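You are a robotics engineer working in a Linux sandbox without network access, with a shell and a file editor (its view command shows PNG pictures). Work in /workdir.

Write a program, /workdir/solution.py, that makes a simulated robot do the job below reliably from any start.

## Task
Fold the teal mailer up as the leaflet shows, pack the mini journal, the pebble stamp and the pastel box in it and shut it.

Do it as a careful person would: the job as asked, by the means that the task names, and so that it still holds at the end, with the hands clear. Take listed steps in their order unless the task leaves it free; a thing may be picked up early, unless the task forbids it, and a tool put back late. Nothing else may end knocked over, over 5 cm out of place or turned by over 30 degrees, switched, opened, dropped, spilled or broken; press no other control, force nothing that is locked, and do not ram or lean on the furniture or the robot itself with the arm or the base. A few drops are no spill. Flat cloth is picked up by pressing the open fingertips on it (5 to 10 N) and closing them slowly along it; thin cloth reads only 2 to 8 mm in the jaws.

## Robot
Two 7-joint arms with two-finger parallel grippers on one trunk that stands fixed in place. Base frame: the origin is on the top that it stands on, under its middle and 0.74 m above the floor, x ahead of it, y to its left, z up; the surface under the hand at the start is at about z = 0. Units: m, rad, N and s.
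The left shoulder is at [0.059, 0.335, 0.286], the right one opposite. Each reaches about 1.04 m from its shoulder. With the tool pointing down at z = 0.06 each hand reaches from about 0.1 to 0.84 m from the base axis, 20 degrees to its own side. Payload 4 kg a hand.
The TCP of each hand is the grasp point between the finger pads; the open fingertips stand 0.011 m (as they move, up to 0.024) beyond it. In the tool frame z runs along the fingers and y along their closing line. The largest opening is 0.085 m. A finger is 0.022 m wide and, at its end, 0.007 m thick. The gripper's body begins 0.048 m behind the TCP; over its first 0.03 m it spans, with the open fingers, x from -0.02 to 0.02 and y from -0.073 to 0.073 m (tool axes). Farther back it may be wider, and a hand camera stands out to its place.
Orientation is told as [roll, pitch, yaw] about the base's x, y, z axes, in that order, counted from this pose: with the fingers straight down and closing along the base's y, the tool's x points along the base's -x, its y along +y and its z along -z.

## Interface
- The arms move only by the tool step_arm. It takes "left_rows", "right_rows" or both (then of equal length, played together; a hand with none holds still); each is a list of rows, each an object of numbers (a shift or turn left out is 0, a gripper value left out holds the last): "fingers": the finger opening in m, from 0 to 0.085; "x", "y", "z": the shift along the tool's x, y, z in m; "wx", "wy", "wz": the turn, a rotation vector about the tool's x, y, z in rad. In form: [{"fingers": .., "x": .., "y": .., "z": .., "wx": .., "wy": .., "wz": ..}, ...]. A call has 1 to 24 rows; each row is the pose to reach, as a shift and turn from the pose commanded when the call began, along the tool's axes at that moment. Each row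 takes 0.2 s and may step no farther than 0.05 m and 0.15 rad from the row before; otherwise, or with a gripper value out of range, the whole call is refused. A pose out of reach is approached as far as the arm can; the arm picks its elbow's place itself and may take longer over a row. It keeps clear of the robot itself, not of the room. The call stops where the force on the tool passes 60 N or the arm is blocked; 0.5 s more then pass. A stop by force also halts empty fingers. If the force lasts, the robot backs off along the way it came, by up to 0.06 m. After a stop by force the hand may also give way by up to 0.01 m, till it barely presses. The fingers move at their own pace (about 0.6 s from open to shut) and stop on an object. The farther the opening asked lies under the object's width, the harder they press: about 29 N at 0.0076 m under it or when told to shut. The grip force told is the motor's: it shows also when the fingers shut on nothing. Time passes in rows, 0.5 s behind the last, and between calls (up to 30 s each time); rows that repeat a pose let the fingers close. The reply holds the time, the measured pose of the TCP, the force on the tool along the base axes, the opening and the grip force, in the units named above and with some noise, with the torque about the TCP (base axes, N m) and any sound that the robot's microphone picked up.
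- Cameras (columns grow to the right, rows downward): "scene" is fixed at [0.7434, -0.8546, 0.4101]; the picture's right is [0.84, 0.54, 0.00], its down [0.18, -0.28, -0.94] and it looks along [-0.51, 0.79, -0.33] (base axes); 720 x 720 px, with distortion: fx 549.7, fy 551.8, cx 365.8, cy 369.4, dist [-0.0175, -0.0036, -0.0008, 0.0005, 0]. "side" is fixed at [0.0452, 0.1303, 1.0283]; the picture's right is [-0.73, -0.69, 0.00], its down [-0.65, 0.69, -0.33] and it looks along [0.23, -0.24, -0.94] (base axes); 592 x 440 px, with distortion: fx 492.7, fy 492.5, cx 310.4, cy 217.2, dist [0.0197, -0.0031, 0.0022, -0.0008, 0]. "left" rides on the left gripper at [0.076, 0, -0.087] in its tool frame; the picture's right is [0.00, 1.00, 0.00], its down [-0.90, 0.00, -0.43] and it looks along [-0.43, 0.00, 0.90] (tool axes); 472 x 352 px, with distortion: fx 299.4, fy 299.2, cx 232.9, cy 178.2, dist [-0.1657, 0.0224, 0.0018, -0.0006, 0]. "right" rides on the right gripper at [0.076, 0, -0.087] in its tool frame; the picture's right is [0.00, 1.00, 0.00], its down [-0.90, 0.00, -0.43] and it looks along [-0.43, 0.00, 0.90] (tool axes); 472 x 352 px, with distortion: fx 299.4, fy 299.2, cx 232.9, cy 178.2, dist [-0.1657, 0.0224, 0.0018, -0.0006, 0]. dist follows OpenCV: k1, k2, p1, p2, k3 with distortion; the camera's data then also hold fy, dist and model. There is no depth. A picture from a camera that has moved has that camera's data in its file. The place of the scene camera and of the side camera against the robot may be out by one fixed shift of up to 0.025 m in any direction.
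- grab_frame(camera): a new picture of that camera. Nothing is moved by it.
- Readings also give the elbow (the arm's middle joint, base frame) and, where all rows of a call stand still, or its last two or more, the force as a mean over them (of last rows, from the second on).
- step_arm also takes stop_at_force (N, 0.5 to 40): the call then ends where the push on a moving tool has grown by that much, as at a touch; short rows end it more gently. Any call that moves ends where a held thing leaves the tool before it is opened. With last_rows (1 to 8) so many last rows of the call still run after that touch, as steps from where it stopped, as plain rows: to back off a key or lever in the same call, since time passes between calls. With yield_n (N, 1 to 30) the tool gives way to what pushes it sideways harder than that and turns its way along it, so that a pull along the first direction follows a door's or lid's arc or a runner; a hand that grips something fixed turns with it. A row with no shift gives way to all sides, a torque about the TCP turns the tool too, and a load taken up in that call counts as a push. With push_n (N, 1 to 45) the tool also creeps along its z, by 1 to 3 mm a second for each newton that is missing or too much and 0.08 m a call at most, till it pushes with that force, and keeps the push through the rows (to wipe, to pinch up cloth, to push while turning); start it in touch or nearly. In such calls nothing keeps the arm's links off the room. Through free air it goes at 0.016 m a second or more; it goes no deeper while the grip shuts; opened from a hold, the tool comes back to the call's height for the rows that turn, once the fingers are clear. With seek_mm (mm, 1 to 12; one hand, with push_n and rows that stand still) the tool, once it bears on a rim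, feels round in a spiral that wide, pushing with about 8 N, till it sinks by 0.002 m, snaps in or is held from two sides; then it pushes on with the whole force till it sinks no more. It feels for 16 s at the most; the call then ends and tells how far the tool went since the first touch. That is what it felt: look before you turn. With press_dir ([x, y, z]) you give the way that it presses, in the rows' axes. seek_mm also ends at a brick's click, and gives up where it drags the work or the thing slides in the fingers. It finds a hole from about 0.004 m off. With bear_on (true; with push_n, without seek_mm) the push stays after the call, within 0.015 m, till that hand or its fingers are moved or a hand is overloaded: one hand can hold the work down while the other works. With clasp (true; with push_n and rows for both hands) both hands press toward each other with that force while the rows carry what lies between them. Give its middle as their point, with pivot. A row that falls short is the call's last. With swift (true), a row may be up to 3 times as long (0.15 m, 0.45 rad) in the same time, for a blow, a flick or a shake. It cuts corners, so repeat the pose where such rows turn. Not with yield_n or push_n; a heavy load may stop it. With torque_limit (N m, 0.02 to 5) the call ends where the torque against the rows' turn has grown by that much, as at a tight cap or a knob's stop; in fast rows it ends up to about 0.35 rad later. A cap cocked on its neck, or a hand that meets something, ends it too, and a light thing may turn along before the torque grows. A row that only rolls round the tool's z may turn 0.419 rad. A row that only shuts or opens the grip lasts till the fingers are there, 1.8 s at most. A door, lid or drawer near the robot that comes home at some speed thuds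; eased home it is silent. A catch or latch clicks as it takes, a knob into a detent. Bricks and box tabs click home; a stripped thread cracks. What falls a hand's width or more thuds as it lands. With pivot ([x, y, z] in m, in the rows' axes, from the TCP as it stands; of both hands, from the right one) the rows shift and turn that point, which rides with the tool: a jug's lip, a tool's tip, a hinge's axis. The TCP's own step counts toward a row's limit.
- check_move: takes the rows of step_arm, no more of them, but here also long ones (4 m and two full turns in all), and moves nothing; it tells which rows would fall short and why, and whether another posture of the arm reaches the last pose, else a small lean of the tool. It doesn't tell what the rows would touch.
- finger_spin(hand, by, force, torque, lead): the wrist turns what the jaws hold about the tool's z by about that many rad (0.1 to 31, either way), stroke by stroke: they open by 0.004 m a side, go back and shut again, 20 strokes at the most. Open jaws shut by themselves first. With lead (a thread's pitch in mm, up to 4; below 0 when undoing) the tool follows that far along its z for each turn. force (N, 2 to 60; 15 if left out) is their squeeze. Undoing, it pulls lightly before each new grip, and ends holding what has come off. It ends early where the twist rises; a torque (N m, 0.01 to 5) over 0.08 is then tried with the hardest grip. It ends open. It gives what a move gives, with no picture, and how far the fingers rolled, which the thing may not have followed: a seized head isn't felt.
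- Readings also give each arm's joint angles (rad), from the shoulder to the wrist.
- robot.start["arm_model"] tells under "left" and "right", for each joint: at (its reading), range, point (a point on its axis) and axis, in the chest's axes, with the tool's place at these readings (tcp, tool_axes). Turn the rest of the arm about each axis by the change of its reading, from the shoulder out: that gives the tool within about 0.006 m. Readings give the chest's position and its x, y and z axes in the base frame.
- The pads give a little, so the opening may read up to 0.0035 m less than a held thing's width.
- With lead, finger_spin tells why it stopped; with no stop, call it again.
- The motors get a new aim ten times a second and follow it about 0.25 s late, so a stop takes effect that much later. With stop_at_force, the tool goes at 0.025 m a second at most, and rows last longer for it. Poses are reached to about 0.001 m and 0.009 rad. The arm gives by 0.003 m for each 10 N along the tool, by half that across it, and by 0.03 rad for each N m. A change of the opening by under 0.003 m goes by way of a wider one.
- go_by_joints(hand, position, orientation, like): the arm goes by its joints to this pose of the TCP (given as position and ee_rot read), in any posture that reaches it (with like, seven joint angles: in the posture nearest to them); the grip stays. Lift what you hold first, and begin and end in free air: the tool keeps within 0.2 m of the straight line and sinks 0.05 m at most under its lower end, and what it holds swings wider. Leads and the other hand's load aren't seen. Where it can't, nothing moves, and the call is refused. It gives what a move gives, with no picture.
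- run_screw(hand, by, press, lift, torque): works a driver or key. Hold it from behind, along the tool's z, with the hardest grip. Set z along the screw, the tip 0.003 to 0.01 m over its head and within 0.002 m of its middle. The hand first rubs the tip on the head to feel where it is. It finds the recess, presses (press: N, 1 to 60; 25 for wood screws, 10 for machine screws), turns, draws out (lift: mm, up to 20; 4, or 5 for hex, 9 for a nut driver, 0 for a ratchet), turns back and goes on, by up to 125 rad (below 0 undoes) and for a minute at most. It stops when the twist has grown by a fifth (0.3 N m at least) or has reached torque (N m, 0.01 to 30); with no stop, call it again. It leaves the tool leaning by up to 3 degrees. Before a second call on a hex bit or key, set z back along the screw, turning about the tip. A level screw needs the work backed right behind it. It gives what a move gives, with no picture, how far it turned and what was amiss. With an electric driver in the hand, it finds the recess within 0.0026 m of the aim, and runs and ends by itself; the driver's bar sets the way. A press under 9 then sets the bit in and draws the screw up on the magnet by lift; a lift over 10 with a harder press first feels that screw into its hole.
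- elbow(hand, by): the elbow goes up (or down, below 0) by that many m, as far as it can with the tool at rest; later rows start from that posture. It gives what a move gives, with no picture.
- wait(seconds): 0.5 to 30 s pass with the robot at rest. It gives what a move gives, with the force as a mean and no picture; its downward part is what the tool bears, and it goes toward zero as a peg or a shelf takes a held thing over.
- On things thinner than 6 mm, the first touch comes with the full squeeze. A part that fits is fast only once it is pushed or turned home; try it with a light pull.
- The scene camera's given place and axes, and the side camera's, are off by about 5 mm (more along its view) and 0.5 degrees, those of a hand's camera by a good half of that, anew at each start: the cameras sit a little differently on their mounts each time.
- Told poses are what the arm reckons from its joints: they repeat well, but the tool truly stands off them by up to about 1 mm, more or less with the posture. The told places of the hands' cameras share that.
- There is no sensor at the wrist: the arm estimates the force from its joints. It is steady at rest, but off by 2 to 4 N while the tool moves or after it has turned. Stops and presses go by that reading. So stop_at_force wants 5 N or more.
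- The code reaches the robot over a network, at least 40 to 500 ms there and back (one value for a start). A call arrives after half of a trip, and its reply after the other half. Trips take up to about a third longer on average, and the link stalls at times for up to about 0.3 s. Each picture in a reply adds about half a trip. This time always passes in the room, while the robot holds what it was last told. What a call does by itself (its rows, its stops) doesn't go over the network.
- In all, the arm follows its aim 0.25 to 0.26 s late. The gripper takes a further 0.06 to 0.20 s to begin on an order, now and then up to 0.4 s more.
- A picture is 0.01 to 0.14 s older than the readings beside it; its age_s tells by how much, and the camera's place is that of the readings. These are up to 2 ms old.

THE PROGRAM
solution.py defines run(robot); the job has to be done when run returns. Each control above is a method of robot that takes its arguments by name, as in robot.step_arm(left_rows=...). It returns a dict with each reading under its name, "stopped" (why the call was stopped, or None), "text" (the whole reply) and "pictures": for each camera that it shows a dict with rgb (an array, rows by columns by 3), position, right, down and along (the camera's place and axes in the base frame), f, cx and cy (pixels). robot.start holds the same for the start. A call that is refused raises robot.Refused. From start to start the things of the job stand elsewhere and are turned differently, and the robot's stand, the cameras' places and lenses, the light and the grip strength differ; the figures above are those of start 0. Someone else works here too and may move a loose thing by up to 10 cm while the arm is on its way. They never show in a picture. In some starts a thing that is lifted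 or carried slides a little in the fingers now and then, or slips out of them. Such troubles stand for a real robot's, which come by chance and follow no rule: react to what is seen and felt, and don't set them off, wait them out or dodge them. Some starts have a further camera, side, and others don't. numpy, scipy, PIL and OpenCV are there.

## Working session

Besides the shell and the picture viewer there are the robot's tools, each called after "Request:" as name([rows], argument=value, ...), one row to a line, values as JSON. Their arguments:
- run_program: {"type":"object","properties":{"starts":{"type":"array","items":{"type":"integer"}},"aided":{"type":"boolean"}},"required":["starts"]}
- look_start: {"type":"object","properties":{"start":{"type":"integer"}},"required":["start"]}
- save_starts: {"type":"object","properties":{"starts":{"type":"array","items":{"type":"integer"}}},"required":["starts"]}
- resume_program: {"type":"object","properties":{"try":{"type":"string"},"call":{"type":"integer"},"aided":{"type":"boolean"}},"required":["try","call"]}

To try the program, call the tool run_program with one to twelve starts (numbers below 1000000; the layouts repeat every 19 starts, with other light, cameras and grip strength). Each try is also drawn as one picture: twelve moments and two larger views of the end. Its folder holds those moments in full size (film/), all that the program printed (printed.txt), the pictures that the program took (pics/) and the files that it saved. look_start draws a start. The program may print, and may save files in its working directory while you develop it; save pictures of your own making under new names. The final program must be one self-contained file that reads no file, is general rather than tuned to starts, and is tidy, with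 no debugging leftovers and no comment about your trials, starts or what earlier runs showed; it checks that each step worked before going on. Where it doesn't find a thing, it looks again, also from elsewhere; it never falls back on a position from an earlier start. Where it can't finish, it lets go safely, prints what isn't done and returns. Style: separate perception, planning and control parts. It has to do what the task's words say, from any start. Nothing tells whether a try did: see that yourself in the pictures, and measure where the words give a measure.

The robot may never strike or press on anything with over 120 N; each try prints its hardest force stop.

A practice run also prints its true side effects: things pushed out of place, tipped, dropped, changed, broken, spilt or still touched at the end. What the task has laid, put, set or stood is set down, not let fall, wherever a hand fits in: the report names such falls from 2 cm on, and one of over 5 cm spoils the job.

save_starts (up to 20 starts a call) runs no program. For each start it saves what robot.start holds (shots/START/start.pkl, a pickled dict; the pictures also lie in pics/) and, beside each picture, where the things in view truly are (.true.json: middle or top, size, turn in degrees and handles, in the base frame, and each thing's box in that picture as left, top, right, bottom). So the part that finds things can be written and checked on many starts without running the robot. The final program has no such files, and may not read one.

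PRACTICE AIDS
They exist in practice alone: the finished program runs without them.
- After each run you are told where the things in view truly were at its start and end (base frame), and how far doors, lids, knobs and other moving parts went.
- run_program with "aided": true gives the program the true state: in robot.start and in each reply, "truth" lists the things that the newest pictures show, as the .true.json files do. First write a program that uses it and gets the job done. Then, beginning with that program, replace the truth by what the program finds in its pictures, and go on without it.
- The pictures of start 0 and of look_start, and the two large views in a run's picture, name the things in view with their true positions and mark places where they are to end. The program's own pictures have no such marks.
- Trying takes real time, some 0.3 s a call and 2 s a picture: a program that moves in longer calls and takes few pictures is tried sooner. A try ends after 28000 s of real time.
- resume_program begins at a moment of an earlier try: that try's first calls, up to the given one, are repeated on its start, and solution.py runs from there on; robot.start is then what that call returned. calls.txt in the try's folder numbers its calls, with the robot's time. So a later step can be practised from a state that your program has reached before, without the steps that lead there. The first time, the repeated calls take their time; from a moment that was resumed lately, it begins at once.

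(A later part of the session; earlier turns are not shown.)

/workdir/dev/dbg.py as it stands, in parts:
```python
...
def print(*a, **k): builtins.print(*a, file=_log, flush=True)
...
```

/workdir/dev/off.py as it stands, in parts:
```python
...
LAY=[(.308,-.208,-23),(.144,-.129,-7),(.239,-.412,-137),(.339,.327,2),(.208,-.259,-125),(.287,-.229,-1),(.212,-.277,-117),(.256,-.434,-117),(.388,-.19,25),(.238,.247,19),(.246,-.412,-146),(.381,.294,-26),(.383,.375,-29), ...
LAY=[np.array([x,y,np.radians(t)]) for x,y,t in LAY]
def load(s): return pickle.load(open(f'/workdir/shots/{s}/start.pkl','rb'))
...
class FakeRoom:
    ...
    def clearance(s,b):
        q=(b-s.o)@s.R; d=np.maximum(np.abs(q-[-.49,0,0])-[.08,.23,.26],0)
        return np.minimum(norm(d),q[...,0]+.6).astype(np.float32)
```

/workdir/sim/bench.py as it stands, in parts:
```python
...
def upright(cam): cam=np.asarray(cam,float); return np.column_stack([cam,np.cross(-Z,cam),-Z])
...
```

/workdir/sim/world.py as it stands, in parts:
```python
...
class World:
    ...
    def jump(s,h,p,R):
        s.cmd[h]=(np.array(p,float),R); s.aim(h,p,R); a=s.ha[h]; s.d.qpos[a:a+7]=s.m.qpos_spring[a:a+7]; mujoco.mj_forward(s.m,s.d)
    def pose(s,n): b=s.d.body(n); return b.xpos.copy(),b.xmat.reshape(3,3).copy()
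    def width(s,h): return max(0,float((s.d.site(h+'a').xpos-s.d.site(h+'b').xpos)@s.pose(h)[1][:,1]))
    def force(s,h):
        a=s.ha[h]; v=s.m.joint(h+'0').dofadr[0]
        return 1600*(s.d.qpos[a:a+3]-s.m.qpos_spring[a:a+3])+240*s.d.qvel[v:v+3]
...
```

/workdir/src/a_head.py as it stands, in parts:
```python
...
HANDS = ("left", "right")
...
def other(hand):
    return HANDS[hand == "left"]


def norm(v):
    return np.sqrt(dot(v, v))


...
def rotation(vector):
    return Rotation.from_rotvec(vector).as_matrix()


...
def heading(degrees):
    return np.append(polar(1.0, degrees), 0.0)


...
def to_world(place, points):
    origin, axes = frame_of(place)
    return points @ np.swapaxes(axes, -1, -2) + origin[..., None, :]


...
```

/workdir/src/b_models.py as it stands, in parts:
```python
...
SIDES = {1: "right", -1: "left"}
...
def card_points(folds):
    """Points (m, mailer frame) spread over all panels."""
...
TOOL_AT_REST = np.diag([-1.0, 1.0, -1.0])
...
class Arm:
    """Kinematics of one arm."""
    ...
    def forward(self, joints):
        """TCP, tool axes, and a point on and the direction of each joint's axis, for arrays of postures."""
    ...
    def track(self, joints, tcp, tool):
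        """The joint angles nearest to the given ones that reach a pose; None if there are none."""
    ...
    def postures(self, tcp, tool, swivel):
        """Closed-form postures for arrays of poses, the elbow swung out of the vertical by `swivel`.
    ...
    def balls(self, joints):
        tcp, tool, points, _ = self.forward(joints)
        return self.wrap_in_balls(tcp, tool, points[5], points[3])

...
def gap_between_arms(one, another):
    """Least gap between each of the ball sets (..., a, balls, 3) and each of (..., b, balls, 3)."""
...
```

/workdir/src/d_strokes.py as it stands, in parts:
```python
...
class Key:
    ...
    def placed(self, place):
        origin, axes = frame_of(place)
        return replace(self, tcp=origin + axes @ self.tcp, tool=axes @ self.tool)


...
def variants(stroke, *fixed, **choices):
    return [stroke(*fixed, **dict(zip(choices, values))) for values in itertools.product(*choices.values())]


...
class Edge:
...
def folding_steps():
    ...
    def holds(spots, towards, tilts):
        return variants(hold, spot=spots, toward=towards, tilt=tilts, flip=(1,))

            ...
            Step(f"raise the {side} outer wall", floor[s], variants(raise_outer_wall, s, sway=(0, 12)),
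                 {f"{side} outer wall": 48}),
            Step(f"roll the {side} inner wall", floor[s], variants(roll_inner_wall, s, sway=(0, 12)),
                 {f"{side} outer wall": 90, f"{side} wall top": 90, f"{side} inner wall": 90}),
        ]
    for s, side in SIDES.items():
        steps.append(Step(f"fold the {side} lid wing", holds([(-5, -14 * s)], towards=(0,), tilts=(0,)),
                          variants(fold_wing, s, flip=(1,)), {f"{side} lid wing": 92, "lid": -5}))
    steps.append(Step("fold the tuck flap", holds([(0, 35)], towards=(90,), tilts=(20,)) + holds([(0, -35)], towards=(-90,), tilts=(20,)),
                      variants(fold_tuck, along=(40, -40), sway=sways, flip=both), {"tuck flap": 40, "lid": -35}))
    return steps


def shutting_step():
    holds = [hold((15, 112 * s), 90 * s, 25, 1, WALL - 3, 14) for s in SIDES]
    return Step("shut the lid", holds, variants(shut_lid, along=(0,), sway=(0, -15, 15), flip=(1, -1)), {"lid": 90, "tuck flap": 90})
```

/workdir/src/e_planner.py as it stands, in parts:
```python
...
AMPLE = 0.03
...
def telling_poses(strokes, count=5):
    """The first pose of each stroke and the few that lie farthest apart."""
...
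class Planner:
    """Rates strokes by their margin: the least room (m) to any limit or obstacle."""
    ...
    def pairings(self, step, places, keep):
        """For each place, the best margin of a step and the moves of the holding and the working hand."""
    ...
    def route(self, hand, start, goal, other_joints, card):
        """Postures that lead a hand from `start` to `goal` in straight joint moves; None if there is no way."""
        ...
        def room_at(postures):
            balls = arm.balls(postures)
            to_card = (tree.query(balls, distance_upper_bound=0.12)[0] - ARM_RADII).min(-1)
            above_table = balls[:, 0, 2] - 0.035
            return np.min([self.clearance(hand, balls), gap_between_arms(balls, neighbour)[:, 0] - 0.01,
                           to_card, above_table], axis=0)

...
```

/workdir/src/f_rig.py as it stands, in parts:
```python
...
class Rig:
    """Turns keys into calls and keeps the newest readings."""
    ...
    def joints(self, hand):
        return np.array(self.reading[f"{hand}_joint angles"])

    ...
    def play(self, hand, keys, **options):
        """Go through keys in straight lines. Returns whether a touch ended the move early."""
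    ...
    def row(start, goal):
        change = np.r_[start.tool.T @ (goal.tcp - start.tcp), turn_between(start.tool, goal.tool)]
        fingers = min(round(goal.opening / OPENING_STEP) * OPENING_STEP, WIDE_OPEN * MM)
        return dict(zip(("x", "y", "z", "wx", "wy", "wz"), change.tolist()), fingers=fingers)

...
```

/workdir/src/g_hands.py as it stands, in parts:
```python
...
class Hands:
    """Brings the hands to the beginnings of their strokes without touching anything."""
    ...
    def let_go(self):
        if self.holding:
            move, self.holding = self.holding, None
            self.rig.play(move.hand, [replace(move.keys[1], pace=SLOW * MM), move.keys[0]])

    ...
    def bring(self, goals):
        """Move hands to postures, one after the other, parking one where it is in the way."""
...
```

```bash
cd /workdir && cat src/e_planner.py src/f_rig.py src/g_hands.py
```

```text
# ======================================================================
# Planning: which hand, which posture, and where the mailer should lie
# ======================================================================

SWIVELS = np.radians([0.0, -35.0, 35.0])
STAND = [((0, 0, 0), (0, 0, 0.05), 0.048), ((-0.07, 0, 0.085), (0.04, 0, 0.085), 0.04),
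         ((0, 0, 0.08), (-0.2, 0, 0.9), 0.03)]
BASE_RADIUS = 0.05
AMPLE = 0.03


def distance_to_rod(points, start, end, radius):
    start, span = np.float32(start), np.float32(np.subtract(end, start))
    offset = points - start
    return norm(offset - np.clip(offset @ span / (span @ span), 0, 1)[..., None] * span) - radius


def telling_poses(strokes, count=5):
    """The first pose of each stroke and the few that lie farthest apart."""
    marks = np.array([np.r_[k.tcp, k.tcp - 0.3 * k.tool[:, 2]] for k in strokes[0]])
    chosen = [0]
    while len(chosen) < min(count, len(marks)):
        chosen.append(norm(marks[:, None] - marks[chosen]).min(1).argmax())
    keys = [[stroke[i] for i in sorted(chosen)] for stroke in strokes]
    return np.array([[k.tcp for k in row] for row in keys]), np.array([[k.tool for k in row] for row in keys])


@dataclass
class Move:
    """A stroke given to a hand, with the joint angles to begin it from."""
    hand: str
    keys: list
    joints: np.ndarray


class Planner:
    """Rates strokes by their margin: the least room (m) to any limit or obstacle."""

    def __init__(self, arms, room):
        self.arms, self.room = arms, room

    def clearance(self, hand, balls):
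        gaps = self.room.clearance(balls)
        gaps[..., 2:] = np.minimum(gaps[..., 2:], balls[..., 2:, 2] + AMPLE)
        for rod in STAND:
            gaps = np.minimum(gaps, distance_to_rod(balls, *rod))
        for owner, arm in self.arms.items():
            last = -4 if owner == hand else None
            base = distance_to_rod(balls[..., :last, :], arm.shoulder * [1, 1, 0], arm.shoulder, BASE_RADIUS)
            gaps[..., :last] = np.minimum(gaps[..., :last], base)
        return (gaps - ARM_RADII).min(-1)

    def options(self, hand, strokes, places, keep):
        """The best few (stroke, swivel) at each place: margins, stroke numbers, first joint angles, balls."""
        tcp, tool = telling_poses(strokes)
        origin, axes = frame_of(places)
        tcp = origin[:, None, None, None] + np.einsum("pij,vkj->pvki", axes, tcp)[:, :, None]
        tool = (axes[:, None, None] @ tool)[:, :, None]
        joints, balls, room = self.arms[hand].postures(tcp, tool, SWIVELS[:, None])
        margin = np.minimum(room, self.clearance(hand, balls)).min(-1)
        margin -= np.abs(np.diff(joints, axis=3)).max((3, 4)) > 2.0
        margin = (np.minimum(margin, AMPLE + 0.02 * margin) - 0.003 * np.abs(SWIVELS)).reshape(len(places), -1)
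        best = np.argsort(-margin, axis=1, kind="stable")[:, :keep]
        pick = (np.arange(len(places))[:, None], *np.divmod(best, len(SWIVELS)))
        return np.take_along_axis(margin, best, 1), pick[1], joints[pick][:, :, 0], balls[pick]

    def pairings(self, step, places, keep):
        """For each place, the best margin of a step and the moves of the holding and the working hand."""
        found = [(-1.0, None, None)] * len(places)
        for worker in HANDS:
            works, stroke, work_joints, work_balls = self.options(worker, step.strokes, places, keep)
            hopeful = np.flatnonzero(works[:, 0] > -AMPLE)
            if not len(hopeful):
                continue
            holds, grip, hold_joints, hold_balls = self.options(other(worker), step.holds, places[hopeful], keep)
            for n, p in enumerate(hopeful):
                gaps = gap_between_arms(hold_balls[n, :, -1], np.concatenate(work_balls[p]))
                gaps = gaps.reshape(len(gaps), len(works[p]), -1).min(-1)
                margins = np.minimum(np.minimum(holds[n][:, None], works[p]), gaps)
                h, w = np.unravel_index((margins + 0.05 * (holds[n][:, None] + works[p])).argmax(), margins.shape)
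                if margins[h, w] > found[p][0]:
                    found[p] = (margins[h, w], Move(other(worker), step.holds[grip[n, h]], hold_joints[n, h]),
                                Move(worker, step.strokes[stroke[p, w]], work_joints[p, w]))
        return found

    def route(self, hand, start, goal, other_joints, card):
        """Postures that lead a hand from `start` to `goal` in straight joint moves; None if there is no way."""
        arm = self.arms[hand]
        neighbour = self.arms[other(hand)].balls(other_joints)[None]
        tree = cKDTree(card)

        def room_at(postures):
            balls = arm.balls(postures)
            to_card = (tree.query(balls, distance_upper_bound=0.12)[0] - ARM_RADII).min(-1)
            above_table = balls[:, 0, 2] - 0.035
            return np.min([self.clearance(hand, balls), gap_between_arms(balls, neighbour)[:, 0] - 0.01,
                           to_card, above_table], axis=0)

        if norm(goal - start) < 0.05:
            return []
        if gap_between_arms(arm.balls(goal)[None], neighbour)[0, 0] < 0:
            return None
        nodes = [start, goal]
        for joints in (start, goal):
            tcp, tool = arm.forward(joints)[:2]
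            for rise in (0.05, 0.1, 0.17, 0.25):
                joints = arm.track(joints, tcp + rise * Z, tool)
                if joints is None:
                    break
                nodes.append(joints)
        chance = np.random.default_rng(0)
        ends = np.array(nodes)[chance.integers(len(nodes), size=(2, 400))]
        spread = ends[0] + chance.random((400, 1)) * (ends[1] - ends[0]) + chance.normal(0, 0.3, (400, 7))
        nodes = np.vstack([nodes, np.clip(spread, arm.low + 0.1, arm.high - 0.1)])
        room = np.minimum(room_at(nodes), AMPLE)
        useful = np.union1d([0, 1], np.flatnonzero(room >= AMPLE)[:120])
        nodes, room = nodes[useful], room[useful]
        cost = norm((nodes[:, None] - nodes) * [1, 1, 1, 1, 0.6, 0.6, 0.3]) + 0.4
        for _ in range(400):
            previous = dijkstra(cost, indices=1, return_predecessors=True)[1]
            if previous[0] < 0:
                return None
            path = [0]
            while path[-1] != 1:
                a, b = path[-1], previous[path[-1]]
                between = np.linspace(nodes[a], nodes[b], int(15 * cost[a, b]))
                if room_at(between).min() < min(room[a], room[b]) - 0.004:
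                    cost[a, b] = cost[b, a] = 0
                    break
                path.append(b)
            else:
                return nodes[path[1:]]
        return None

# ======================================================================
# Control: the robot's calls
# ======================================================================

ROW_TIME = 0.2
ROW_TURN = 0.14
ROWS_PER_CALL = 24
OPENING_STEP = 0.0034


class Rig:
    """Turns keys into calls and keeps the newest readings."""

    def __init__(self, robot):
        self.robot, self.reading, self.heard = robot, robot.start, ""
        chest = np.array(robot.start["chest position"])
        self.arms = {hand: Arm(robot.start["arm_model"][hand], chest) for hand in HANDS}
        self.aim = {hand: Key(*self.pose(hand), self.opening(hand)) for hand in HANDS}

    def pose(self, hand):
        turn = Rotation.from_euler("xyz", self.reading[f"{hand}_ee_rot"]).as_matrix()
        return np.array(self.reading[f"{hand}_position"]), turn @ TOOL_AT_REST

    def joints(self, hand):
        return np.array(self.reading[f"{hand}_joint angles"])

    def opening(self, hand):
        return self.reading[f"{hand}_gripper_width"]

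    def give(self, hand):
        """How far a hand has been pushed off its aim."""
        return self.pose(hand)[0] - self.aim[hand].tcp

    def picture(self, camera):
        return self.robot.grab_frame(camera=camera)["pictures"][camera]

    def note(self, reply):
        self.reading = reply
        self.heard += reply["text"]
        return reply

    def take_aim_from_reading(self, hand):
        self.aim[hand] = Key(*self.pose(hand), self.aim[hand].opening)

    def play(self, hand, keys, **options):
        """Go through keys in straight lines. Returns whether a touch ended the move early."""
        rows, last = [], self.aim[hand]
        for goal in keys:
            turn = turn_between(last.tool, goal.tool)
            count = int(np.ceil(max(norm(goal.tcp - last.tcp) / goal.pace, norm(turn) / ROW_TURN,
                                    abs(goal.opening - last.opening) / 0.03, 0.5)))
            rows += [Key(last.tcp + (goal.tcp - last.tcp) * t, last.tool @ rotation(turn * t),
                         last.opening + (goal.opening - last.opening) * t) for t in np.arange(1, count + 1) / count]
            last = goal
            if goal.dwell < 1.5:
                rows += [goal] * round(goal.dwell / ROW_TIME)
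                continue
            if self.send(hand, rows, options):
                return True
            self.note(self.robot.wait(seconds=goal.dwell - 1))
            rows = []
        return self.send(hand, rows, options)

    def send(self, hand, rows, options):
        while rows:
            start, batch = self.aim[hand], rows[:ROWS_PER_CALL]
            reply = self.note(self.robot.step_arm(**{f"{hand}_rows": [self.row(start, k) for k in batch]}, **options))
            self.aim[hand], done = batch[-1], len(batch)
            if reply["stopped"] or "out of reach" in reply["text"]:
                number = re.search(r"row (\d+)", reply["stopped"] or reply["text"])
                done = int(number[1]) if number else done
                self.aim[hand] = Key(*self.pose(hand), batch[done - 1].opening)
                if "left the tool" in (reply["stopped"] or ""):
                    rows = [replace(self.aim[hand])] + rows[done - 1:]
                    return self.play(hand, [replace(k, pace=0.045, dwell=0) for k in rows], **options)
                if reply["stopped"] and "stop_at_force" in options:
                    return True
                raise Setback(f"the {hand} hand: {reply['stopped'] or 'out of reach'}")
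            rows = rows[done:]
        return False

    @staticmethod
    def row(start, goal):
        change = np.r_[start.tool.T @ (goal.tcp - start.tcp), turn_between(start.tool, goal.tool)]
        fingers = min(round(goal.opening / OPENING_STEP) * OPENING_STEP, WIDE_OPEN * MM)
        return dict(zip(("x", "y", "z", "wx", "wy", "wz"), change.tolist()), fingers=fingers)

    def swing(self, hand, joints):
        """A straight move of the joints."""
        tcp, tool = self.arms[hand].forward(joints)[:2]
        orientation = Rotation.from_matrix(tool @ TOOL_AT_REST).as_euler("xyz")
        try:
            self.note(self.robot.go_by_joints(hand=hand, position=tcp.tolist(), orientation=orientation.tolist(),
                                              like=joints.tolist()))
        except self.robot.Refused as refusal:
            if norm(joints - self.joints(hand)) < 0.6:
                raise Setback(f"the {hand} hand: {refusal}")
            self.swing(hand, (joints + self.joints(hand)) / 2)
            self.swing(hand, joints)
        self.take_aim_from_reading(hand)
        if self.reading["stopped"]:
            raise Setback(f"the {hand} hand: {self.reading['stopped']}")

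# ======================================================================
# Control: moving the two hands past each other
# ======================================================================

class Hands:
    """Brings the hands to the beginnings of their strokes without touching anything."""

    def __init__(self, rig, planner, mailer):
        self.rig, self.planner, self.mailer = rig, planner, mailer
        self.holding = None

    def let_go(self):
        if self.holding:
            move, self.holding = self.holding, None
            self.rig.play(move.hand, [replace(move.keys[1], pace=SLOW * MM), move.keys[0]])

    def parking_postures(self, hand):
        """Postures in which an arm is drawn in and high above the table."""
        arm = self.rig.arms[hand]
        outward = np.sign(arm.shoulder[1])
        ways = np.array([heading(outward * angle) for angle in (0, 35, 70, -30, 105, -60)])
        joints, balls, room = arm.postures(arm.shoulder * [1, 1, 0] + 0.27 * ways + 0.33 * Z,
                                           np.array([upright(way) for way in ways]), np.zeros(1))
        return joints[np.minimum(room, self.planner.clearance(hand, balls)) > 0.01]

    def bring(self, goals):
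        """Move hands to postures, one after the other, parking one where it is in the way."""
        legs = list(goals.items())
        orders = [legs, legs[::-1]][:len(legs)]
        for postures in itertools.zip_longest(*(self.parking_postures(other(hand)) for hand in goals)):
            for hand, joints in zip(goals, postures):
                if joints is not None:
                    orders.append([(other(hand), joints)] + sorted(legs, key=lambda leg: leg[0] != hand))
        card = self.mailer.points()
        for order in orders:
            at, moves = {hand: self.rig.joints(hand) for hand in HANDS}, []
            for hand, goal in order:
                route = self.planner.route(hand, at[hand], goal, at[other(hand)], card)
                if route is None:
                    break
                at[hand] = goal
                moves += [(hand, joints) for joints in route]
            else:
                for hand, joints in moves:
                    if self.holding and self.holding.hand == hand:
                        self.let_go()
                        return self.bring(goals)
                    self.rig.swing(hand, joints)
                return
        raise Setback("no free way for the hands")
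```

```bash
cd /workdir && cat dev/dbg.py dev/x0.py dev/x1.py dev/mk dev/lg dev/off.py
```

```text
# ---- dev only
import builtins, os, time, pickle, traceback
_log = open('log.txt', 'w'); T0 = time.time()
def print(*a, **k): builtins.print(*a, file=_log, flush=True)
np.set_printoptions(suppress=True, precision=3, linewidth=200)
def start_no():
    m = re.search(r'start(\d+)', os.getcwd()); return int(m.group(1)) if m else -1
def short(n): return {'lid':'lid','tuck flap':'tuck','front wall':'front','back wall':'back'}.get(n) or ''.join(w[0] for w in n.split())
def extra(text): return [l[:170] for l in text.split('\n') if not l.startswith(('left_', 'right_', 'chest', 'time')) and 'allow' not in l and 'stops so far' not in l and l.strip()]
class Truth:
    def __init__(s, rig):
        s.rig = rig; s.folds = {}; s.place = None; s.things = {}; s.old = {}; s.n = 0; s.oldp = np.zeros(3); s.tilt = 0; s.take(rig.robot.start)
    def take(s, r):
        t = r.get('truth')
        if not t: return
        T = {x['name']: x for x in (t['things'] if isinstance(t, dict) else t)}; s.things.update(T)
        for k, x in T.items():
            if 'now' in x and k.startswith('teal mailer '): s.folds[k[12:]] = x['now']
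        if 'teal mailer' not in T: return
        m = T['teal mailer']; s.tilt = m.get('tilt'); A = []; Bp = []
        for k, q in {'front wall': .0565, 'back wall': -.0565, 'right outer wall': .0982j, 'left outer wall': -.0982j}.items():
            x = T.get('teal mailer ' + k)
            if x: A.append(q); Bp.append(complex(*x['pivot'][:2]))
        if m['size'][2] < .005: A.append(0); Bp.append(complex(*m['centre'][:2]))
        if len(A) < 2: return
        A = np.array(A); Bp = np.array(Bp); th = np.angle(((Bp - Bp.mean()) * (A - A.mean()).conj()).sum()); c = Bp.mean() - A.mean() * np.exp(1j * th)
        s.place = np.array([c.real, c.imag, th])
    def look(s, cams=('side', 'scene'), tag=''):
        for c in cams:
            try: r = s.rig.robot.grab_frame(camera=c)
            except s.rig.robot.Refused: continue
            s.take(r); p = r['pictures'][c]
            d = np.append(s.place[:2], .06) - p['position']; z = d @ p['along']; u = (p['cx'] + p['f'] * (d @ p['right']) / z, p['cy'] + p['f'] * (d @ p['down']) / z); w = int(p['f'] * .46 / z)
            im = cv2.resize(cv2.getRectSubPix(np.ascontiguousarray(p['rgb']), (w, w), tuple(map(float, u))), (360, 360), interpolation=cv2.INTER_CUBIC)
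            cv2.imwrite('%s%03d_%s.jpg' % (c[:2], s.n, tag), im[:, :, ::-1])
        s.n += 1
    def points(s): return to_world(s.place, card_points(s.folds))
    def news(s):
        ch = {k: v for k, v in s.folds.items() if abs(v - s.old.get(k, 0)) > 1.4}; s.old.update(ch); out = ' '.join('%s=%.0f' % (short(k), v) for k, v in ch.items())
        if np.abs((s.place - s.oldp) * [1, 1, .1]).max() > .0015: s.oldp = s.place; out += ' BOX %.0f %.0f %.1f' % (*s.place[:2] * 1000, np.degrees(s.place[2]))
        return out + (' tilt%s' % s.tilt if s.tilt else '')
class Counter:
    def __init__(s, robot): s.r = robot; s.n = 0; s.start = dict(robot.start); s.start.setdefault('pictures', {}); s.start.setdefault('arm_model', ARM_MODEL); s.Refused = robot.Refused
    def __getattr__(s, k):
        def f(**a):
            out = getattr(s.r, k)(**a); s.n += 1; return out
        return f
def status(rig, T, hand, tag):
    R = frame_of(T.place)[1]
    print(' %-5s' % tag, 'n%d t%.0f' % (rig.robot.n, rig.reading['time']), 'give', (R.T @ rig.give(hand) * 1000).round().astype(int), 'w%.0f' % (rig.opening(hand) * 1000), T.news(), *extra(rig.heard.replace('time:', '\ntime:'))); rig.heard = ''
def marked(rig, T, hand, keys):
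    part = []
    for k in keys:
        part.append(k)
        if k.mark or k is keys[-1]:
            rig.play(hand, part); part = []; T.look(tag=k.mark or 'end'); status(rig, T, hand, k.mark or 'end')
class FakeRoom:
    def __init__(s, place): s.o, s.R = frame_of(place)
    def clearance(s, b):
        q = (b - s.o) @ s.R; d = np.maximum(np.abs(q - [-.49, 0, 0]) - [.08, .23, .26], 0)
        return np.minimum(norm(d), q[..., 0] + .6).astype(np.float32)
ARM_MODEL = {'left': {'at': [-0.09407, 0.5962, -0.7456, 1.44443, 0.41068, 1.25856, 2.45446], 'range': [[-3.05433, 3.05433], [-2.19911, 2.19911], [-3.05433, 3.05433], [0.03491, 2.53073], [-3.05433, 3.05433], [-2.04204, 2.04204], [-3.05433, 3.05433]], 'point': [[0.06, 0.33, -0.1283], [0.0595, 0.3354, 0.0], [0.1765, 0.3528, 0.1741], [0.291, 0.3589, 0.3506], [0.4409, 0.2274, 0.2895], [0.5185, 0.163, 0.2572], [0.5186, 0.1625, 0.0897]], 'axis': [[0.0, 0.0, -1.0], [-0.094, 0.9956, 0.0], [0.559, 0.0528, 0.8275], [0.4899, 0.7842, -0.3809], [0.7341, -0.6067, -0.305], [0.6369, 0.7709, -0.0007], [0.0014, -0.002, -1.0]], 'slides': [False, False, False, False, False, False, False], 'tcp': [0.5188, 0.1623, -0.0523], 'tool_axes': [[-1.0, 0.0033, -0.0014], [0.0033, 1.0, -0.002], [0.0014, -0.002, -1.0]]}, 'right': {'at': [-0.22148, 0.30229, -0.80983, 1.59418, 0.22305, 1.33989, 2.52514], 'range': [[-3.05433, 3.05433], [-2.19911, 2.19911], [-3.05433, 3.05433], [0.03491, 2.53073], [-3.05433, 3.05433], [-2.04204, 2.04204], [-3.05433, 3.05433]], 'point': [[0.06, -0.33, -0.1283], [0.0588, -0.3352, 0.0], [0.1185, -0.3552, 0.2009], [0.1763, -0.3637, 0.4031], [0.3385, -0.2411, 0.357], [0.4225, -0.1812, 0.3329], [0.4226, -0.1809, 0.1655]], 'axis': [[0.0, 0.0, 1.0], [0.2196, 0.9756, 0.0], [-0.2904, 0.0654, -0.9547], [-0.523, 0.8246, 0.2156], [-0.7943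, -0.5633, 0.2276], [-0.5784, 0.8157, 0.0002], [-0.0009, -0.0009, 1.0]], 'slides': [False, False, False, False, False, False, False], 'tcp': [0.4227, -0.1808, 0.0234], 'tool_axes': [[-1.0, -0.0003, -0.0009], [-0.0003, 1.0, 0.0009], [0.0009, 0.0009, -1.0]]}}
def setup(robot):
    rig = Rig(Counter(robot)); T = Truth(rig); T.look(tag='start'); P = Planner(rig.arms, FakeRoom(T.place)); H = Hands(rig, P, T)
    for h in HANDS: rig.play(h, [replace(rig.aim[h], opening=0, tcp=rig.aim[h].tcp - (.09 * rig.aim[h].tool[:, 2] if rig.aim[h].tcp[2] < .05 else 0))])
    H.source = None
    return rig, T, P, H
def do_step(rig, T, P, H, step):
    t = time.time(); margin, hm, wm = P.pairings(step, T.place[None], 99)[0]
    print(step.name, 'margin %.0f' % (margin * 1000), wm and wm.hand)
    if margin < -.005: return
    H.let_go(); t0 = rig.reading['time']; n0 = rig.robot.n
    H.bring({hm.hand: hm.joints, wm.hand: wm.joints})
    print('  transit %.0fs %d calls, real %.0f, joint err' % (rig.reading['time'] - t0, rig.robot.n - n0, time.time() - t), np.abs(rig.joints(hm.hand) - hm.joints).max().round(2), np.abs(rig.joints(wm.hand) - wm.joints).max().round(2))
    T.look(('side',), 'pre')
    H.holding = replace(hm, keys=[k.placed(T.place) for k in hm.keys]); rig.play(hm.hand, H.holding.keys)
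    marked(rig, T, wm.hand, [k.placed(T.place) for k in wm.keys] + [replace(wm.keys[-1], opening=0).placed(T.place)])
def run(robot):
    rig, T, P, H = setup(robot)
    try:
        S = folding_steps()
        for step in S[:3] + S[7:9] + S[12:14]:
            for v in step.strokes:
                for k in v: k.mark = None
        for step in S[:5] + S[7:9] + S[12:15]: do_step(rig, T, P, H, step)
    except Exception: print(traceback.format_exc()[-300:])
    H.let_go()
#!/bin/bash
cd /workdir; cat src/[a-g]_*.py dev/dbg.py "$@" > solution.py; python3 -c "import ast;ast.parse(open('solution.py').read())"
#!/bin/bash
cd /workdir; date +%T; for d in $(ls -d runs/* | tail -${1:-1}); do echo "== $d"; cat $d/log.txt | tr -s ' '; done
"""offline helpers"""
import pickle,glob,time,sys
for f in sorted(glob.glob('/workdir/src/[a-e]*.py')): exec(compile(open(f).read(),f,'exec'))
np.set_printoptions(suppress=True,precision=3,linewidth=200)
LAY=[(.308,-.208,-23),(.144,-.129,-7),(.239,-.412,-137),(.339,.327,2),(.208,-.259,-125),(.287,-.229,-1),(.212,-.277,-117),(.256,-.434,-117),(.388,-.19,25),(.238,.247,19),(.246,-.412,-146),(.381,.294,-26),(.383,.375,-29),(.272,-.194,-27),(.456,.138,-41),(.383,.242,-28),(.269,-.389,-121),(.345,-.194,-5),(.254,-.146,29)]
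LAY=[np.array([x,y,np.radians(t)]) for x,y,t in LAY]
def load(s): return pickle.load(open(f'/workdir/shots/{s}/start.pkl','rb'))
S0=load(0); ARMS={h:Arm(S0['arm_model'][h],np.array(S0['chest position'])) for h in HANDS}
class FakeRoom:
    def __init__(s,place): s.o,s.R=frame_of(place)
    def clearance(s,b):
        q=(b-s.o)@s.R; d=np.maximum(np.abs(q-[-.49,0,0])-[.08,.23,.26],0)
        return np.minimum(norm(d),q[...,0]+.6).astype(np.float32)
```

```bash
cd /workdir && cat tmp/p1.py tmp/s1.py tmp/s2.py tmp/s5.py; cat runs/014_start17/log.txt; cat dev/ut.py dev/mont.py
```

```text
exec(open('/workdir/dev/off.py').read())
steps=folding_steps(); print([s.name for s in steps])
t=time.time()
for i,pl in enumerate(LAY):
    P=Planner(ARMS,FakeRoom(pl))
    print('%2d'%i,' '.join('%4d%s'%(max(-99,r[0]*1000),r[2].hand[0] if r[2] else ' ') for s in steps for r in P.pairings(s,pl[None],99)))
print(time.time()-t)
exec(open('/workdir/sim/b2.py').read())
b=B(at=(0,.12,.08),span=.26,cam=(8,25),film=False); S=folding_steps(); b.w.setang(front=52,tuck=52); b.verbose=False
b.step(hold((20,-60),0,18,1),raise_back_wall(30,0,1)); b.verbose=True
b.step(hold((24,-55),0,22,1),crease_back_wall(-45,0,20))
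b.step(S[4].holds[3],crease_front_wall(35,0,0,1))
b.step(S[5].holds[0],fold_ear(1,1,25,0),fold_ear(-1,1,25,0))
b.step(hold((10,128),-90,14,1),prise_inner_wall(1,0,0))
b.step(S[5].holds[0],raise_outer_wall(1,0)); b.film=True; b.step(None,roll_inner_wall(1,0)); b.save(5); print(b.w.sounds)
exec(open('/workdir/sim/b2.py').read())
b=B(at=(-.04,0.0,.13),span=.30,cam=(-85,8),film=False); erect(b,tuck=18,lid=-23); b.verbose=False
b.step(hold((-5,-14),0,0,1),fold_wing(1,1)); print(b.angs())
b.step(hold((-5,14),0,0,1),fold_wing(-1,1)); print(b.angs()); b.film=b.verbose=True
b.step(pinch_side_wall(1,15),fold_tuck(-40,0,-1))
b.step(shutting_step().holds[0],shut_lid(0,0,-1)); b.save(7)
exec(open('/workdir/sim/b2.py').read())
S=folding_steps()
top,iw,dt,di=15,15,50,50
b=B(at=(0,.085,.06),span=.15,cam=(0,2)); b.w.setang(front=87,back=90,lid=-28,tuck=16,feR=90,beR=88,owR=50,topR=top,iwR=iw)
for g in('front','back','lid','wingR'): del b.w.hull[b.w.m.geom(g).id]
for n,v in(('topR',dt),('iwR',di)): b.w.dw[b.w.names.index(n)]=v
b.step(S[5].holds[0]); b.angs(); b.step(None,roll_inner_wall(1,0)); b.save(5)
prise the front wall margin 31 right
^^^^^^^^^^^^^^
  File "solution.py", line 954, in do_step
    H.bring({hm.hand: hm.joints, wm.hand: wm.joints})
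    ~~~~~~~^^^^^^^^^^^^^^^^^^^^^^^^^^^^^^^^^^^^^^^^^^
  File "solution.py", line 879, in bring
    raise Setback("no free way for the hands")
<run_path>.Setback: no free way for the hands

import numpy as np, cv2, pickle
def project(pic,P):
    P=np.asarray(P,float); d=P-pic['position']
    z=d@pic['along']; x=d@pic['right']/z; y=d@pic['down']/z
    k1,k2,p1,p2,k3=pic.get('dist',[0]*5); r2=x*x+y*y; f=1+k1*r2+k2*r2*r2+k3*r2**3
    xd=x*f+2*p1*x*y+p2*(r2+2*x*x); yd=y*f+p1*(r2+2*y*y)+2*p2*x*y
    return np.stack([pic['f']*xd+pic['cx'],pic.get('fy',pic['f'])*yd+pic['cy']],-1)
def ortho(pic,o,ex,ey,xr,yr,res,grid=None):
    xs=np.arange(xr[0],xr[1],res); ys=np.arange(yr[0],yr[1],res)
    P=np.asarray(o)+xs[None,:,None]*np.asarray(ex)+ys[:,None,None]*np.asarray(ey)
    uv=project(pic,P).astype(np.float32)
    im=cv2.remap(pic['rgb'],uv[...,0],uv[...,1],cv2.INTER_CUBIC)
    if grid:
        ov=im.copy()
        for x in np.arange(np.ceil(xr[0]/grid),xr[1]/grid)*grid:
            u=int(round((x-xr[0])/res)); cv2.line(ov,(u,0),(u,im.shape[0]),(255,0,0),1)
        for y in np.arange(np.ceil(yr[0]/grid),yr[1]/grid)*grid:
            u=int(round((y-yr[0])/res)); cv2.line(ov,(0,u),(im.shape[1],u),(255,0,0),1)
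        im=cv2.addWeighted(im,.75,ov,.25,0)
        for x in np.arange(np.ceil(xr[0]/grid/2),xr[1]/grid/2)*grid*2:
            cv2.putText(im,'%d'%round(x*1000),(int((x-xr[0])/res),10),0,.35,(255,0,0))
        for y in np.arange(np.ceil(yr[0]/grid/2),yr[1]/grid/2)*grid*2:
            cv2.putText(im,'%d'%round(y*1000),(0,int((y-yr[0])/res)),0,.35,(255,0,0))
    return im
import sys,glob,pickle,numpy as np
from PIL import Image, ImageDraw
# usage: mont.py out cols scale files...
out,cols,sc=sys.argv[1],int(sys.argv[2]),float(sys.argv[3]); ims=[]
for f in sys.argv[4:]:
    im=Image.fromarray(pickle.load(open(f,'rb'))['pic']['rgb']) if f.endswith('pkl') else Image.open(f).convert('RGB')
    im=im.resize((int(im.width*sc),int(im.height*sc)),Image.LANCZOS); ImageDraw.Draw(im).text((3,3),f[-28:],fill=(255,0,0)); ims.append(im)
W=max(i.width for i in ims);H=max(i.height for i in ims)
M=Image.new('RGB',(W*cols,H*((len(ims)+cols-1)//cols)))
for i,im in enumerate(ims): M.paste(im,(W*(i%cols),H*(i//cols)))
M.save(out)
```

```bash
cd /workdir && cat > dev/fake.py <<'EOF'
"""kinematic stand-in for the robot (optionally with the local physics)"""
import copy
class FakeRobot:
    class Refused(Exception): pass
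    def __init__(s, n, world=None):
        s.start = st = load(n); s.w = world; s.t = 0; s.log = []
        s.arms = {h: Arm(st['arm_model'][h], np.array(st['chest position'])) for h in HANDS}
        s.q = {h: np.array(st[h + '_joint angles']) for h in HANDS}; s.cmd = {h: s.arms[h].forward(s.q[h])[:2] for h in HANDS}; s.g = {h: .085 for h in HANDS}; s.watch = None
        if s.w:
            for h in HANDS: s.w.jump(h, *s.cmd[h])
    def reply(s, stopped=None, text=''):
        r = {'stopped': stopped, 'text': text, 'time': s.t, 'pictures': {}}
        if s.w and s.w.sounds: r['text'] += ' sound: click'; s.w.sounds = []
        for h in HANDS:
            p, R = s.w.pose(h) if s.w else s.cmd[h]
            r[h + '_position'] = p; r[h + '_ee_rot'] = Rotation.from_matrix(R @ TOOL_AT_REST).as_euler('xyz'); r[h + '_joint angles'] = s.q[h]
            r[h + '_gripper_width'] = s.w.width(h) if s.w else s.g[h]; r[h + '_force'] = s.w.force(h) if s.w else np.zeros(3)
        return r
    def pause(s, t):
        s.t += t
        if s.w: s.w.wait(t)
    def step_arm(s, left_rows=None, right_rows=None, stop_at_force=None):
        both = {h: r for h, r in (('left', left_rows), ('right', right_rows)) if r}; base = dict(s.cmd); n = len(list(both.values())[0]); assert 1 <= n <= 24
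        for h, rows in both.items():
            v = np.array([[0] * 6] + [[r.get(k, 0) for k in ('x', 'y', 'z', 'wx', 'wy', 'wz')] for r in rows]); Rr = Rotation.from_rotvec(v[:, 3:])
            if norm(np.diff(v[:, :3], axis=0)).max() > .05 or (Rr[:-1].inv() * Rr[1:]).magnitude().max() > .15: raise s.Refused('row too long')
        for i in range(n):
            T = {}
            for h, rows in both.items():
                r = rows[i]; p, R = base[h]; p = p + R @ [r.get(k, 0) for k in 'xyz']; R = R @ rotation([r.get('w' + k, 0) for k in 'xyz'])
                q = s.arms[h].track(s.q[h], p, R)
                if q is None: return s.reply(None, 'row %d out of reach' % (i + 1))
                s.q[h] = q; s.cmd[h] = (p, R); s.g[h] = r.get('fingers', s.g[h]); T[h] = (p, R, s.g[h])
            s.t += .2
            if s.w: s.w.row(T)
            if s.watch: s.watch(s, 'row')
        s.pause(.8); return s.reply()
    def go_by_joints(s, hand, position, orientation, like):
        q = s.arms[hand].track(like, np.array(position), Rotation.from_euler('xyz', orientation).as_matrix() @ TOOL_AT_REST)
        if q is None: raise s.Refused('cannot')
        for x in np.linspace(s.q[hand], q, int(4 + 6 * np.abs(q - s.q[hand]).max()))[1:]:
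            s.q[hand] = x; s.cmd[hand] = s.arms[hand].forward(x)[:2]; s.t += .3
            if s.w: s.w.row({hand: (*s.cmd[hand], None)})
            if s.watch: s.watch(s, 'swing')
        s.pause(.8); return s.reply()
    def wait(s, seconds): s.pause(seconds + .3); return s.reply()
EOF
sed -i 's#\[a-e\]\*#[a-z]_*#' dev/off.py && echo "exec(open('/workdir/dev/fake.py').read())" >> dev/off.py
cat > tmp/f1.py <<'EOF'
exec(open('/workdir/dev/off.py').read())
class M:
    def __init__(s,p): s.place=p; s.folds={}
    def points(s): return to_world(s.place,card_points(s.folds))
n=17
rb=FakeRobot(n); rig=Rig(rb); m=M(LAY[n]); P=Planner(rig.arms,FakeRoom(m.place)); H=Hands(rig,P,m)
S=folding_steps()
margin,hm,wm=P.pairings(S[0],m.place[None],99)[0]
print(margin,hm.hand,hm.joints,wm.joints)
print(gap_between_arms(rig.arms[hm.hand].balls(hm.joints)[None],rig.arms[wm.hand].balls(wm.joints)[None]))
for a,b in((hm,wm),(wm,hm)):
    print(a.hand,P.route(a.hand,rig.joints(a.hand),a.joints,rig.joints(b.hand),m.points()))
    print(' then',P.route(b.hand,rig.joints(b.hand),b.joints,a.joints,m.points()))
EOF
python3 tmp/f1.py
```

```text
0.03144524641752243 left [ 1.229  0.786 -0.     1.349  0.274  1.115  1.08 ] [ 0.504  0.737  0.     1.671  0.278  0.901 -0.782]
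[[-0.017]]
left [[ 2.253 -0.299  1.096  1.804  0.569  1.396  1.974]
 [ 1.229  0.786 -0.     1.349  0.274  1.115  1.08 ]]
 then None
right [[ 0.504  0.737  0.     1.671  0.278  0.901 -0.782]]
 then None
```

```bash
cd /workdir && python3 - <<'EOF'
import re
p='src/e_planner.py'; s=open(p).read()
s=s.replace('''    """The first pose of each stroke and the few that lie farthest apart."""''','''    """The first and the last pose of each stroke and the few that lie farthest apart."""''')
s=s.replace("def telling_poses(strokes, count=5):","def telling_poses(strokes, count=6):").replace("    chosen = [0]\n","    chosen = [0, len(marks) - 1]\n")
s=s.replace('''                gaps = gap_between_arms(hold_balls[n, :, -1], np.concatenate(work_balls[p]))
                gaps = gaps.reshape(len(gaps), len(works[p]), -1).min(-1)
''','''                working = np.swapaxes(work_balls[p], 0, 1)
                gaps = np.min([gap_between_arms(hold_balls[n, :, -1], pose) for pose in working]
                              + [gap_between_arms(hold_balls[n, :, 0], pose) for pose in working[[0, -1]]], axis=0)
''')
s=s.replace('''        if gap_between_arms(arm.balls(goal)[None], neighbour)[0, 0] < 0:''','''        if gap_between_arms(arm.balls(goal)[None], neighbour)[0, 0] < -0.005:''')
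open(p,'w').write(s)
p='src/d_strokes.py'; s=open(p).read()
s=s.replace('''holds([(0, 35)], towards=(90,), tilts=(20,)) + holds([(0, -35)], towards=(-90,), tilts=(20,)),
                      variants(fold_tuck, along=(40, -40), sway=sways, flip=both), {"tuck flap": 40, "lid": -35}))''','''variants(pinch_side_wall, side=SIDES, tilt=(15,)),
                      variants(fold_tuck, along=(40, -40), sway=sways, flip=both), {"tuck flap": 57, "lid": -32}))''')
open(p,'w').write(s)
EOF
cat > tmp/f1.py <<'EOF'
exec(open('/workdir/dev/off.py').read())
class M:
    def __init__(s,p): s.place=p; s.folds={}
    def points(s): return to_world(s.place,card_points(s.folds))
for n in map(int,sys.argv[1:]):
  rb=FakeRobot(n); rig=Rig(rb); m=M(LAY[n]); P=Planner(rig.arms,FakeRoom(m.place)); H=Hands(rig,P,m)
  out=[]
  for step in folding_steps()+[shutting_step()]:
    t=time.time()
    margin,hm,wm=P.pairings(step,m.place[None],99)[0]; o='%d'%max(-99,margin*1000)
    if margin>0:
      try:
        H.let_go(); t0=rb.t; H.bring({hm.hand: hm.joints, wm.hand: wm.joints}); o+='(%ds)'%(rb.t-t0)
        H.holding = replace(hm, keys=[k.placed(m.place) for k in hm.keys]); rig.play(hm.hand, H.holding.keys)
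        rig.play(wm.hand,[k.placed(m.place) for k in wm.keys])
      except Setback as e: o+=' !'+str(e)
    m.folds.update(step.leaves); out.append(o)
  print(n,' '.join(out),'t',round(rb.t))
EOF
time python3 tmp/f1.py 17 0 5 9 15 3
```

```text
17 31(11s) 30 !no free way for the hands 30(12s) 30(8s) 31(11s) 31(7s) 31(2s) 31(7s) 31(2s) 27(17s) 31(14s) 31(2s) 26(10s) 31(8s) 31(2s) -66 -5 31(7s) 31(5s) t 396
0 31(15s) 28(11s) 30(8s) 30(12s) 31(10s) 31(7s) 31(2s) 30(7s) -99 26(9s) 31(7s) 31(2s) 13(8s) 5(7s) 9(2s) 12(9s) -99 31(9s) 29(10s) t 421
5 31(11s) 28(12s) 14(10s) 30(7s) 31(10s) 31(5s) 30(2s) 31(7s) 30(2s) 27(17s) 31(14s) 31(2s) 26(8s) 30(7s) 30(2s) -62 15(6s) 31(9s) 13(11s) t 446
9 31(7s) 28(10s) 29(7s) 18(14s) 31(10s) 9(6s) -99 2(7s) 2(2s) -7 -28 -29 3(8s) 9(10s) 2 !no free way for the hands -99 -65 11 !no free way for the hands 11 !no free way for the hands t 250
15 31(10s) -47 -22 -57 31(12s) 31(6s) 31(1s) 29(11s) 29(2s) 3(12s) 31(7s) 31(2s) 27(16s) 31(14s) 30(5s) 31(10s) 13(14s) 31(11s) 29(12s) t 413
3 31(15s) -99 -19 -99 31(4s) 31(4s) 31(1s) 31(8s) 31(2s) -44 31(7s) 31(2s) 26(8s) 31(9s) 30(2s) 14(6s) 23(12s) 31(11s) -8 t 325
real	0m6.411s
user	0m8.370s
sys	0m0.216s
```

```bash
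cd /workdir && cat > tmp/f2.py <<'EOF'
exec(open('/workdir/dev/off.py').read())
class M:
    def __init__(s,p): s.place=p; s.folds={}
    def points(s): return to_world(s.place,card_points(s.folds))
for n in map(int,sys.argv[1:]):
  rb=FakeRobot(n); rig=Rig(rb); m=M(LAY[n]); P=Planner(rig.arms,FakeRoom(m.place)); H=Hands(rig,P,m)
  for step in folding_steps()+[shutting_step()]:
    margin,hm,wm=P.pairings(step,m.place[None],99)[0]
    if margin>0:
      try:
        H.let_go(); t0=rb.t; H.bring({hm.hand: hm.joints, wm.hand: wm.joints})
        H.holding = replace(hm, keys=[k.placed(m.place) for k in hm.keys]); rig.play(hm.hand, H.holding.keys)
        rig.play(wm.hand,[k.placed(m.place) for k in wm.keys])
      except Setback as e:
        print(n,step.name,'now',rig.joints(hm.hand),rig.joints(wm.hand),'goal',hm.joints,wm.joints)
        r0=P.route
        def route(hand,a,b,o,c):
            r=r0(hand,a,b,o,c); A=rig.arms[hand]; B=rig.arms[other(hand)].balls(o)[None]
            print('  ',hand,b,'gaps',gap_between_arms(A.balls(np.array([a,b])),B)[:,0],None if r is None else len(r)); return r
        P.route=route
        try: H.bring({hm.hand: hm.joints, wm.hand: wm.joints})
        except Setback: pass
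        break
    m.folds.update(step.leaves)
EOF
time python3 tmp/f2.py 17 9
```

```text
17 prise the tuck flap now [ 1.195  0.538 -0.004  2.078  0.602  0.892  0.6  ] [ 0.784  0.868  0.011  1.195 -0.263  0.926 -0.548] goal [ 0.463  0.564  0.     2.016 -0.308  1.04  -0.329] [ 1.602  0.679 -0.     1.758  0.     0.704 -1.515]
   right [ 0.463  0.564  0.     2.016 -0.308  1.04  -0.329] gaps [ 0.078 -0.011] None
   left [ 1.602  0.679 -0.     1.758  0.     0.704 -1.515] gaps [0.078 0.034] None
9 roll the left inner wall now [ 0.592  0.306  0.019  2.078 -0.218  0.9   -0.757] [ 1.252  1.089 -0.     0.676 -0.167  1.505 -0.898] goal [-0.046  0.379 -0.     2.326 -0.157  0.863 -0.157] [ 0.777  0.573  0.     1.682 -0.387  1.004 -0.189]
   left [-0.046  0.379 -0.     2.326 -0.157  0.863 -0.157] gaps [ 0.017 -0.032] None
   right [ 0.777  0.573  0.     1.682 -0.387  1.004 -0.189] gaps [ 0.017 -0.023] None
real	0m2.045s
user	0m2.744s
sys	0m0.100s
```

```bash
cd /workdir && cat > tmp/f3.py <<'EOF'
exec(open('/workdir/dev/off.py').read())
P=Planner(ARMS,FakeRoom(LAY[17]))
for hand in HANDS[:1]:
    arm=ARMS[hand]; outward=np.sign(arm.shoulder[1])
    ways = np.array([heading(outward * angle) for angle in (0, 35, 70, -30, 105, -60)])
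    for r,z in((.27,.33),(.27,.25),(.33,.3)):
        joints, balls, room = arm.postures(arm.shoulder * [1, 1, 0] + r * ways + z * Z,np.array([upright(way) for way in ways]), np.zeros(1))
        print(joints[:2],room,P.clearance(hand,balls))
EOF
python3 tmp/f3.py
```

```text
[[-3.142  0.089  3.142  1.869  0.     1.362  0.   ]
 [ 2.531  0.089  3.142  1.869  0.     1.362 -0.   ]] [-0.025 -0.025 -0.025 -0.025 -0.025 -0.025] [0.168 0.177 0.196 0.172 0.111 0.184]
[[-3.142  0.019  3.142  2.076  0.     1.085  0.   ]
 [ 2.531  0.019 -3.142  2.076  0.     1.085 -0.   ]] [-0.025 -0.025 -0.025 -0.025 -0.025 -0.025] [0.177 0.177 0.177 0.177 0.111 0.166]
[[-0.     0.073  0.     1.808  0.     1.261  0.   ]
 [-0.611  0.073 -0.     1.808 -0.     1.261  0.   ]] [0.105 0.105 0.105 0.105 0.105 0.105] [0.223 0.221 0.213 0.222 0.09  0.195]
```

```bash
cd /workdir && python3 - <<'EOF'
p='src/g_hands.py'; s=open(p).read()
s=s.replace("0.27 * ways + 0.33 * Z","0.35 * ways + 0.33 * Z")
open(p,'w').write(s)
p='src/e_planner.py'; s=open(p).read()
a=s.index("        room = np.minimum(room_at(nodes), AMPLE)")
s=s[:a]+'''        for wanted in (AMPLE, AMPLE / 3):
            path = shortest_free_path(nodes, room_at, wanted)
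            if path is not None:
                return path
        return None
'''
s=s.replace('''@dataclass
class Move:''','''def shortest_free_path(nodes, room_at, wanted):
    """A chain of postures from the first to the second that keeps the wanted room; None if there is none."""
    room = np.minimum(room_at(nodes), wanted)
    useful = np.union1d([0, 1], np.flatnonzero(room >= wanted)[:120])
    nodes, room = nodes[useful], room[useful]
    cost = norm((nodes[:, None] - nodes) * [1, 1, 1, 1, 0.6, 0.6, 0.3]) + 0.4
    for _ in range(200):
        previous = dijkstra(cost, indices=1, return_predecessors=True)[1]
        if previous[0] < 0:
            return None
        path = [0]
        while path[-1] != 1:
            a, b = path[-1], previous[path[-1]]
            between = np.linspace(nodes[a], nodes[b], int(15 * cost[a, b]))
            if room_at(between).min() < min(room[a], room[b]) - 0.004:
                cost[a, b] = cost[b, a] = 0
                break
            path.append(b)
        else:
            return nodes[path[1:]]
    return None


@dataclass
class Move:''')
open(p,'w').write(s)
EOF
time python3 tmp/f1.py $(seq 0 18)
```

```text
0 31(15s) 28(11s) 30(8s) 30(12s) 31(10s) 31(7s) 31(2s) 30(7s) -99 26(9s) 31(7s) 31(2s) 13(8s) 5(7s) 9(2s) 12(9s) -99 31(9s) 29(10s) t 421
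1 30(12s) 15(12s) 17(6s) 16(8s) 19(14s) -29 -48 -99 -99 21 !no free way for the hands 5 !no free way for the hands -21 -99 -44 -99 -99 -99 11(16s) -8 t 170
2 30(13s) 31(9s) 29(8s) -4 -15 -5 -5 -99 -99 -92 -5 -5 -99 -99 -99 -33 -37 -20 -55 t 73
3 31(15s) -99 -19 -99 31(4s) 31(4s) 31(1s) 31(8s) 31(2s) -44 31(7s) 31(2s) 26(8s) 31(9s) 30(2s) 14(6s) 23(12s) 31(11s) -8 t 325
4 -36 31(8s) 14(7s) -48 -18 28(12s) 28(1s) -25 -24 27(6s) 18(12s) -16 -27 -9 -9 20(19s) -99 -45 -32 t 180
5 31(11s) 28(12s) 14(10s) 30(7s) 31(10s) 31(5s) 30(2s) 31(7s) 30(2s) 27(17s) 31(14s) 31(2s) 26(8s) 30(7s) 30(2s) -62 15(6s) 31(9s) 13(11s) t 446
6 -21 31(8s) 30(7s) -43 -13 15(7s) 15(2s) -99 -29 26(7s) 4(7s) -8 -18 -99 -99 4(11s) -99 -32 -56 t 166
7 28(14s) 21(12s) -8 22(13s) -66 -30 -48 -99 -99 -99 -14 -26 -99 -99 -99 -62 -99 -99 -77 t 83
8 31(15s) -99 6(4s) -16 31(8s) 30(7s) 29(5s) 31(11s) 31(2s) 27(16s) 31(12s) 30(2s) 27(9s) 31(9s) 31(2s) -31 31(5s) 31(8s) 29(6s) t 388
9 31(7s) 28(10s) 29(7s) 18(14s) 31(10s) 9(6s) -99 2(7s) 2(2s) -7 -28 -29 3(8s) 9(10s) 2(10s) -99 -65 11(8s) 11(11s) t 330
10 30(15s) 31(12s) 30(6s) -20 16(11s) 17(5s) 17(2s) -99 -23 -96 17(2s) 2(3s) -97 -99 -99 -35 -31 5(12s) -23 t 213
11 31(13s) -28 1(5s) !the left hand: out of reach -5 31(8s) 31(8s) 31(1s) 29(11s) 29(2s) -33 31(11s) 31(2s) 27(16s) 31(14s) 29(5s) 26(9s) 29(14s) 31(11s) 29(12s) t 402
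12 31(12s) 30(7s) 31(6s) -8 31(7s) 31(7s) 31(1s) 29(10s) 21(2s) -99 31(11s) 31(2s) 27(17s) 30(14s) 28(4s) -46 13(10s) 30(11s) 29(11s) t 401
13 31(16s) 2(9s) 29(13s) 14(14s) 31(11s) 27(7s) 27(2s) -22 -99 27(14s) 27(13s) 27(2s) -99 -24 -99 -12 -99 23(8s) 29(9s) t 320
14 31(17s) 20(9s) 31(6s) 30(8s) 31(10s) 30(7s) 30(2s) 29(7s) 29(2s) 21(11s) 31(8s) 30(2s) 27(15s) 31(12s) 30(5s) 30(10s) 9(14s) 31(9s) 29(7s) t 482
15 31(10s) -47 -22 -57 31(12s) 31(6s) 31(1s) 29(11s) 29(2s) 3(12s) 31(7s) 31(2s) 27(16s) 31(14s) 30(5s) 31(10s) 13(14s) 31(11s) 29(12s) t 413
16 31(13s) 31(12s) 29(8s) 27(8s) -17 4(15s) -15 -99 -99 -72 7(2s) 3(2s) -99 -99 -99 -53 -21 -26 -55 t 174
17 31(11s) 30(12s) 30(7s) 30(8s) 31(11s) 31(7s) 31(2s) 31(7s) 31(2s) 27(17s) 31(14s) 31(2s) 26(10s) 31(8s) 31(2s) -66 -5 31(7s) 31(5s) t 414
18 31(11s) -3 24(7s) 10(7s) 31(9s) -28 -18 31(7s) 31(2s) 9(12s) 30(11s) 29(14s) 26(15s) 31(16s) 31(2s) -99 31(6s) 31(10s) 20(9s) t 394
real	0m31.633s
user	0m37.388s
sys	0m0.735s
```

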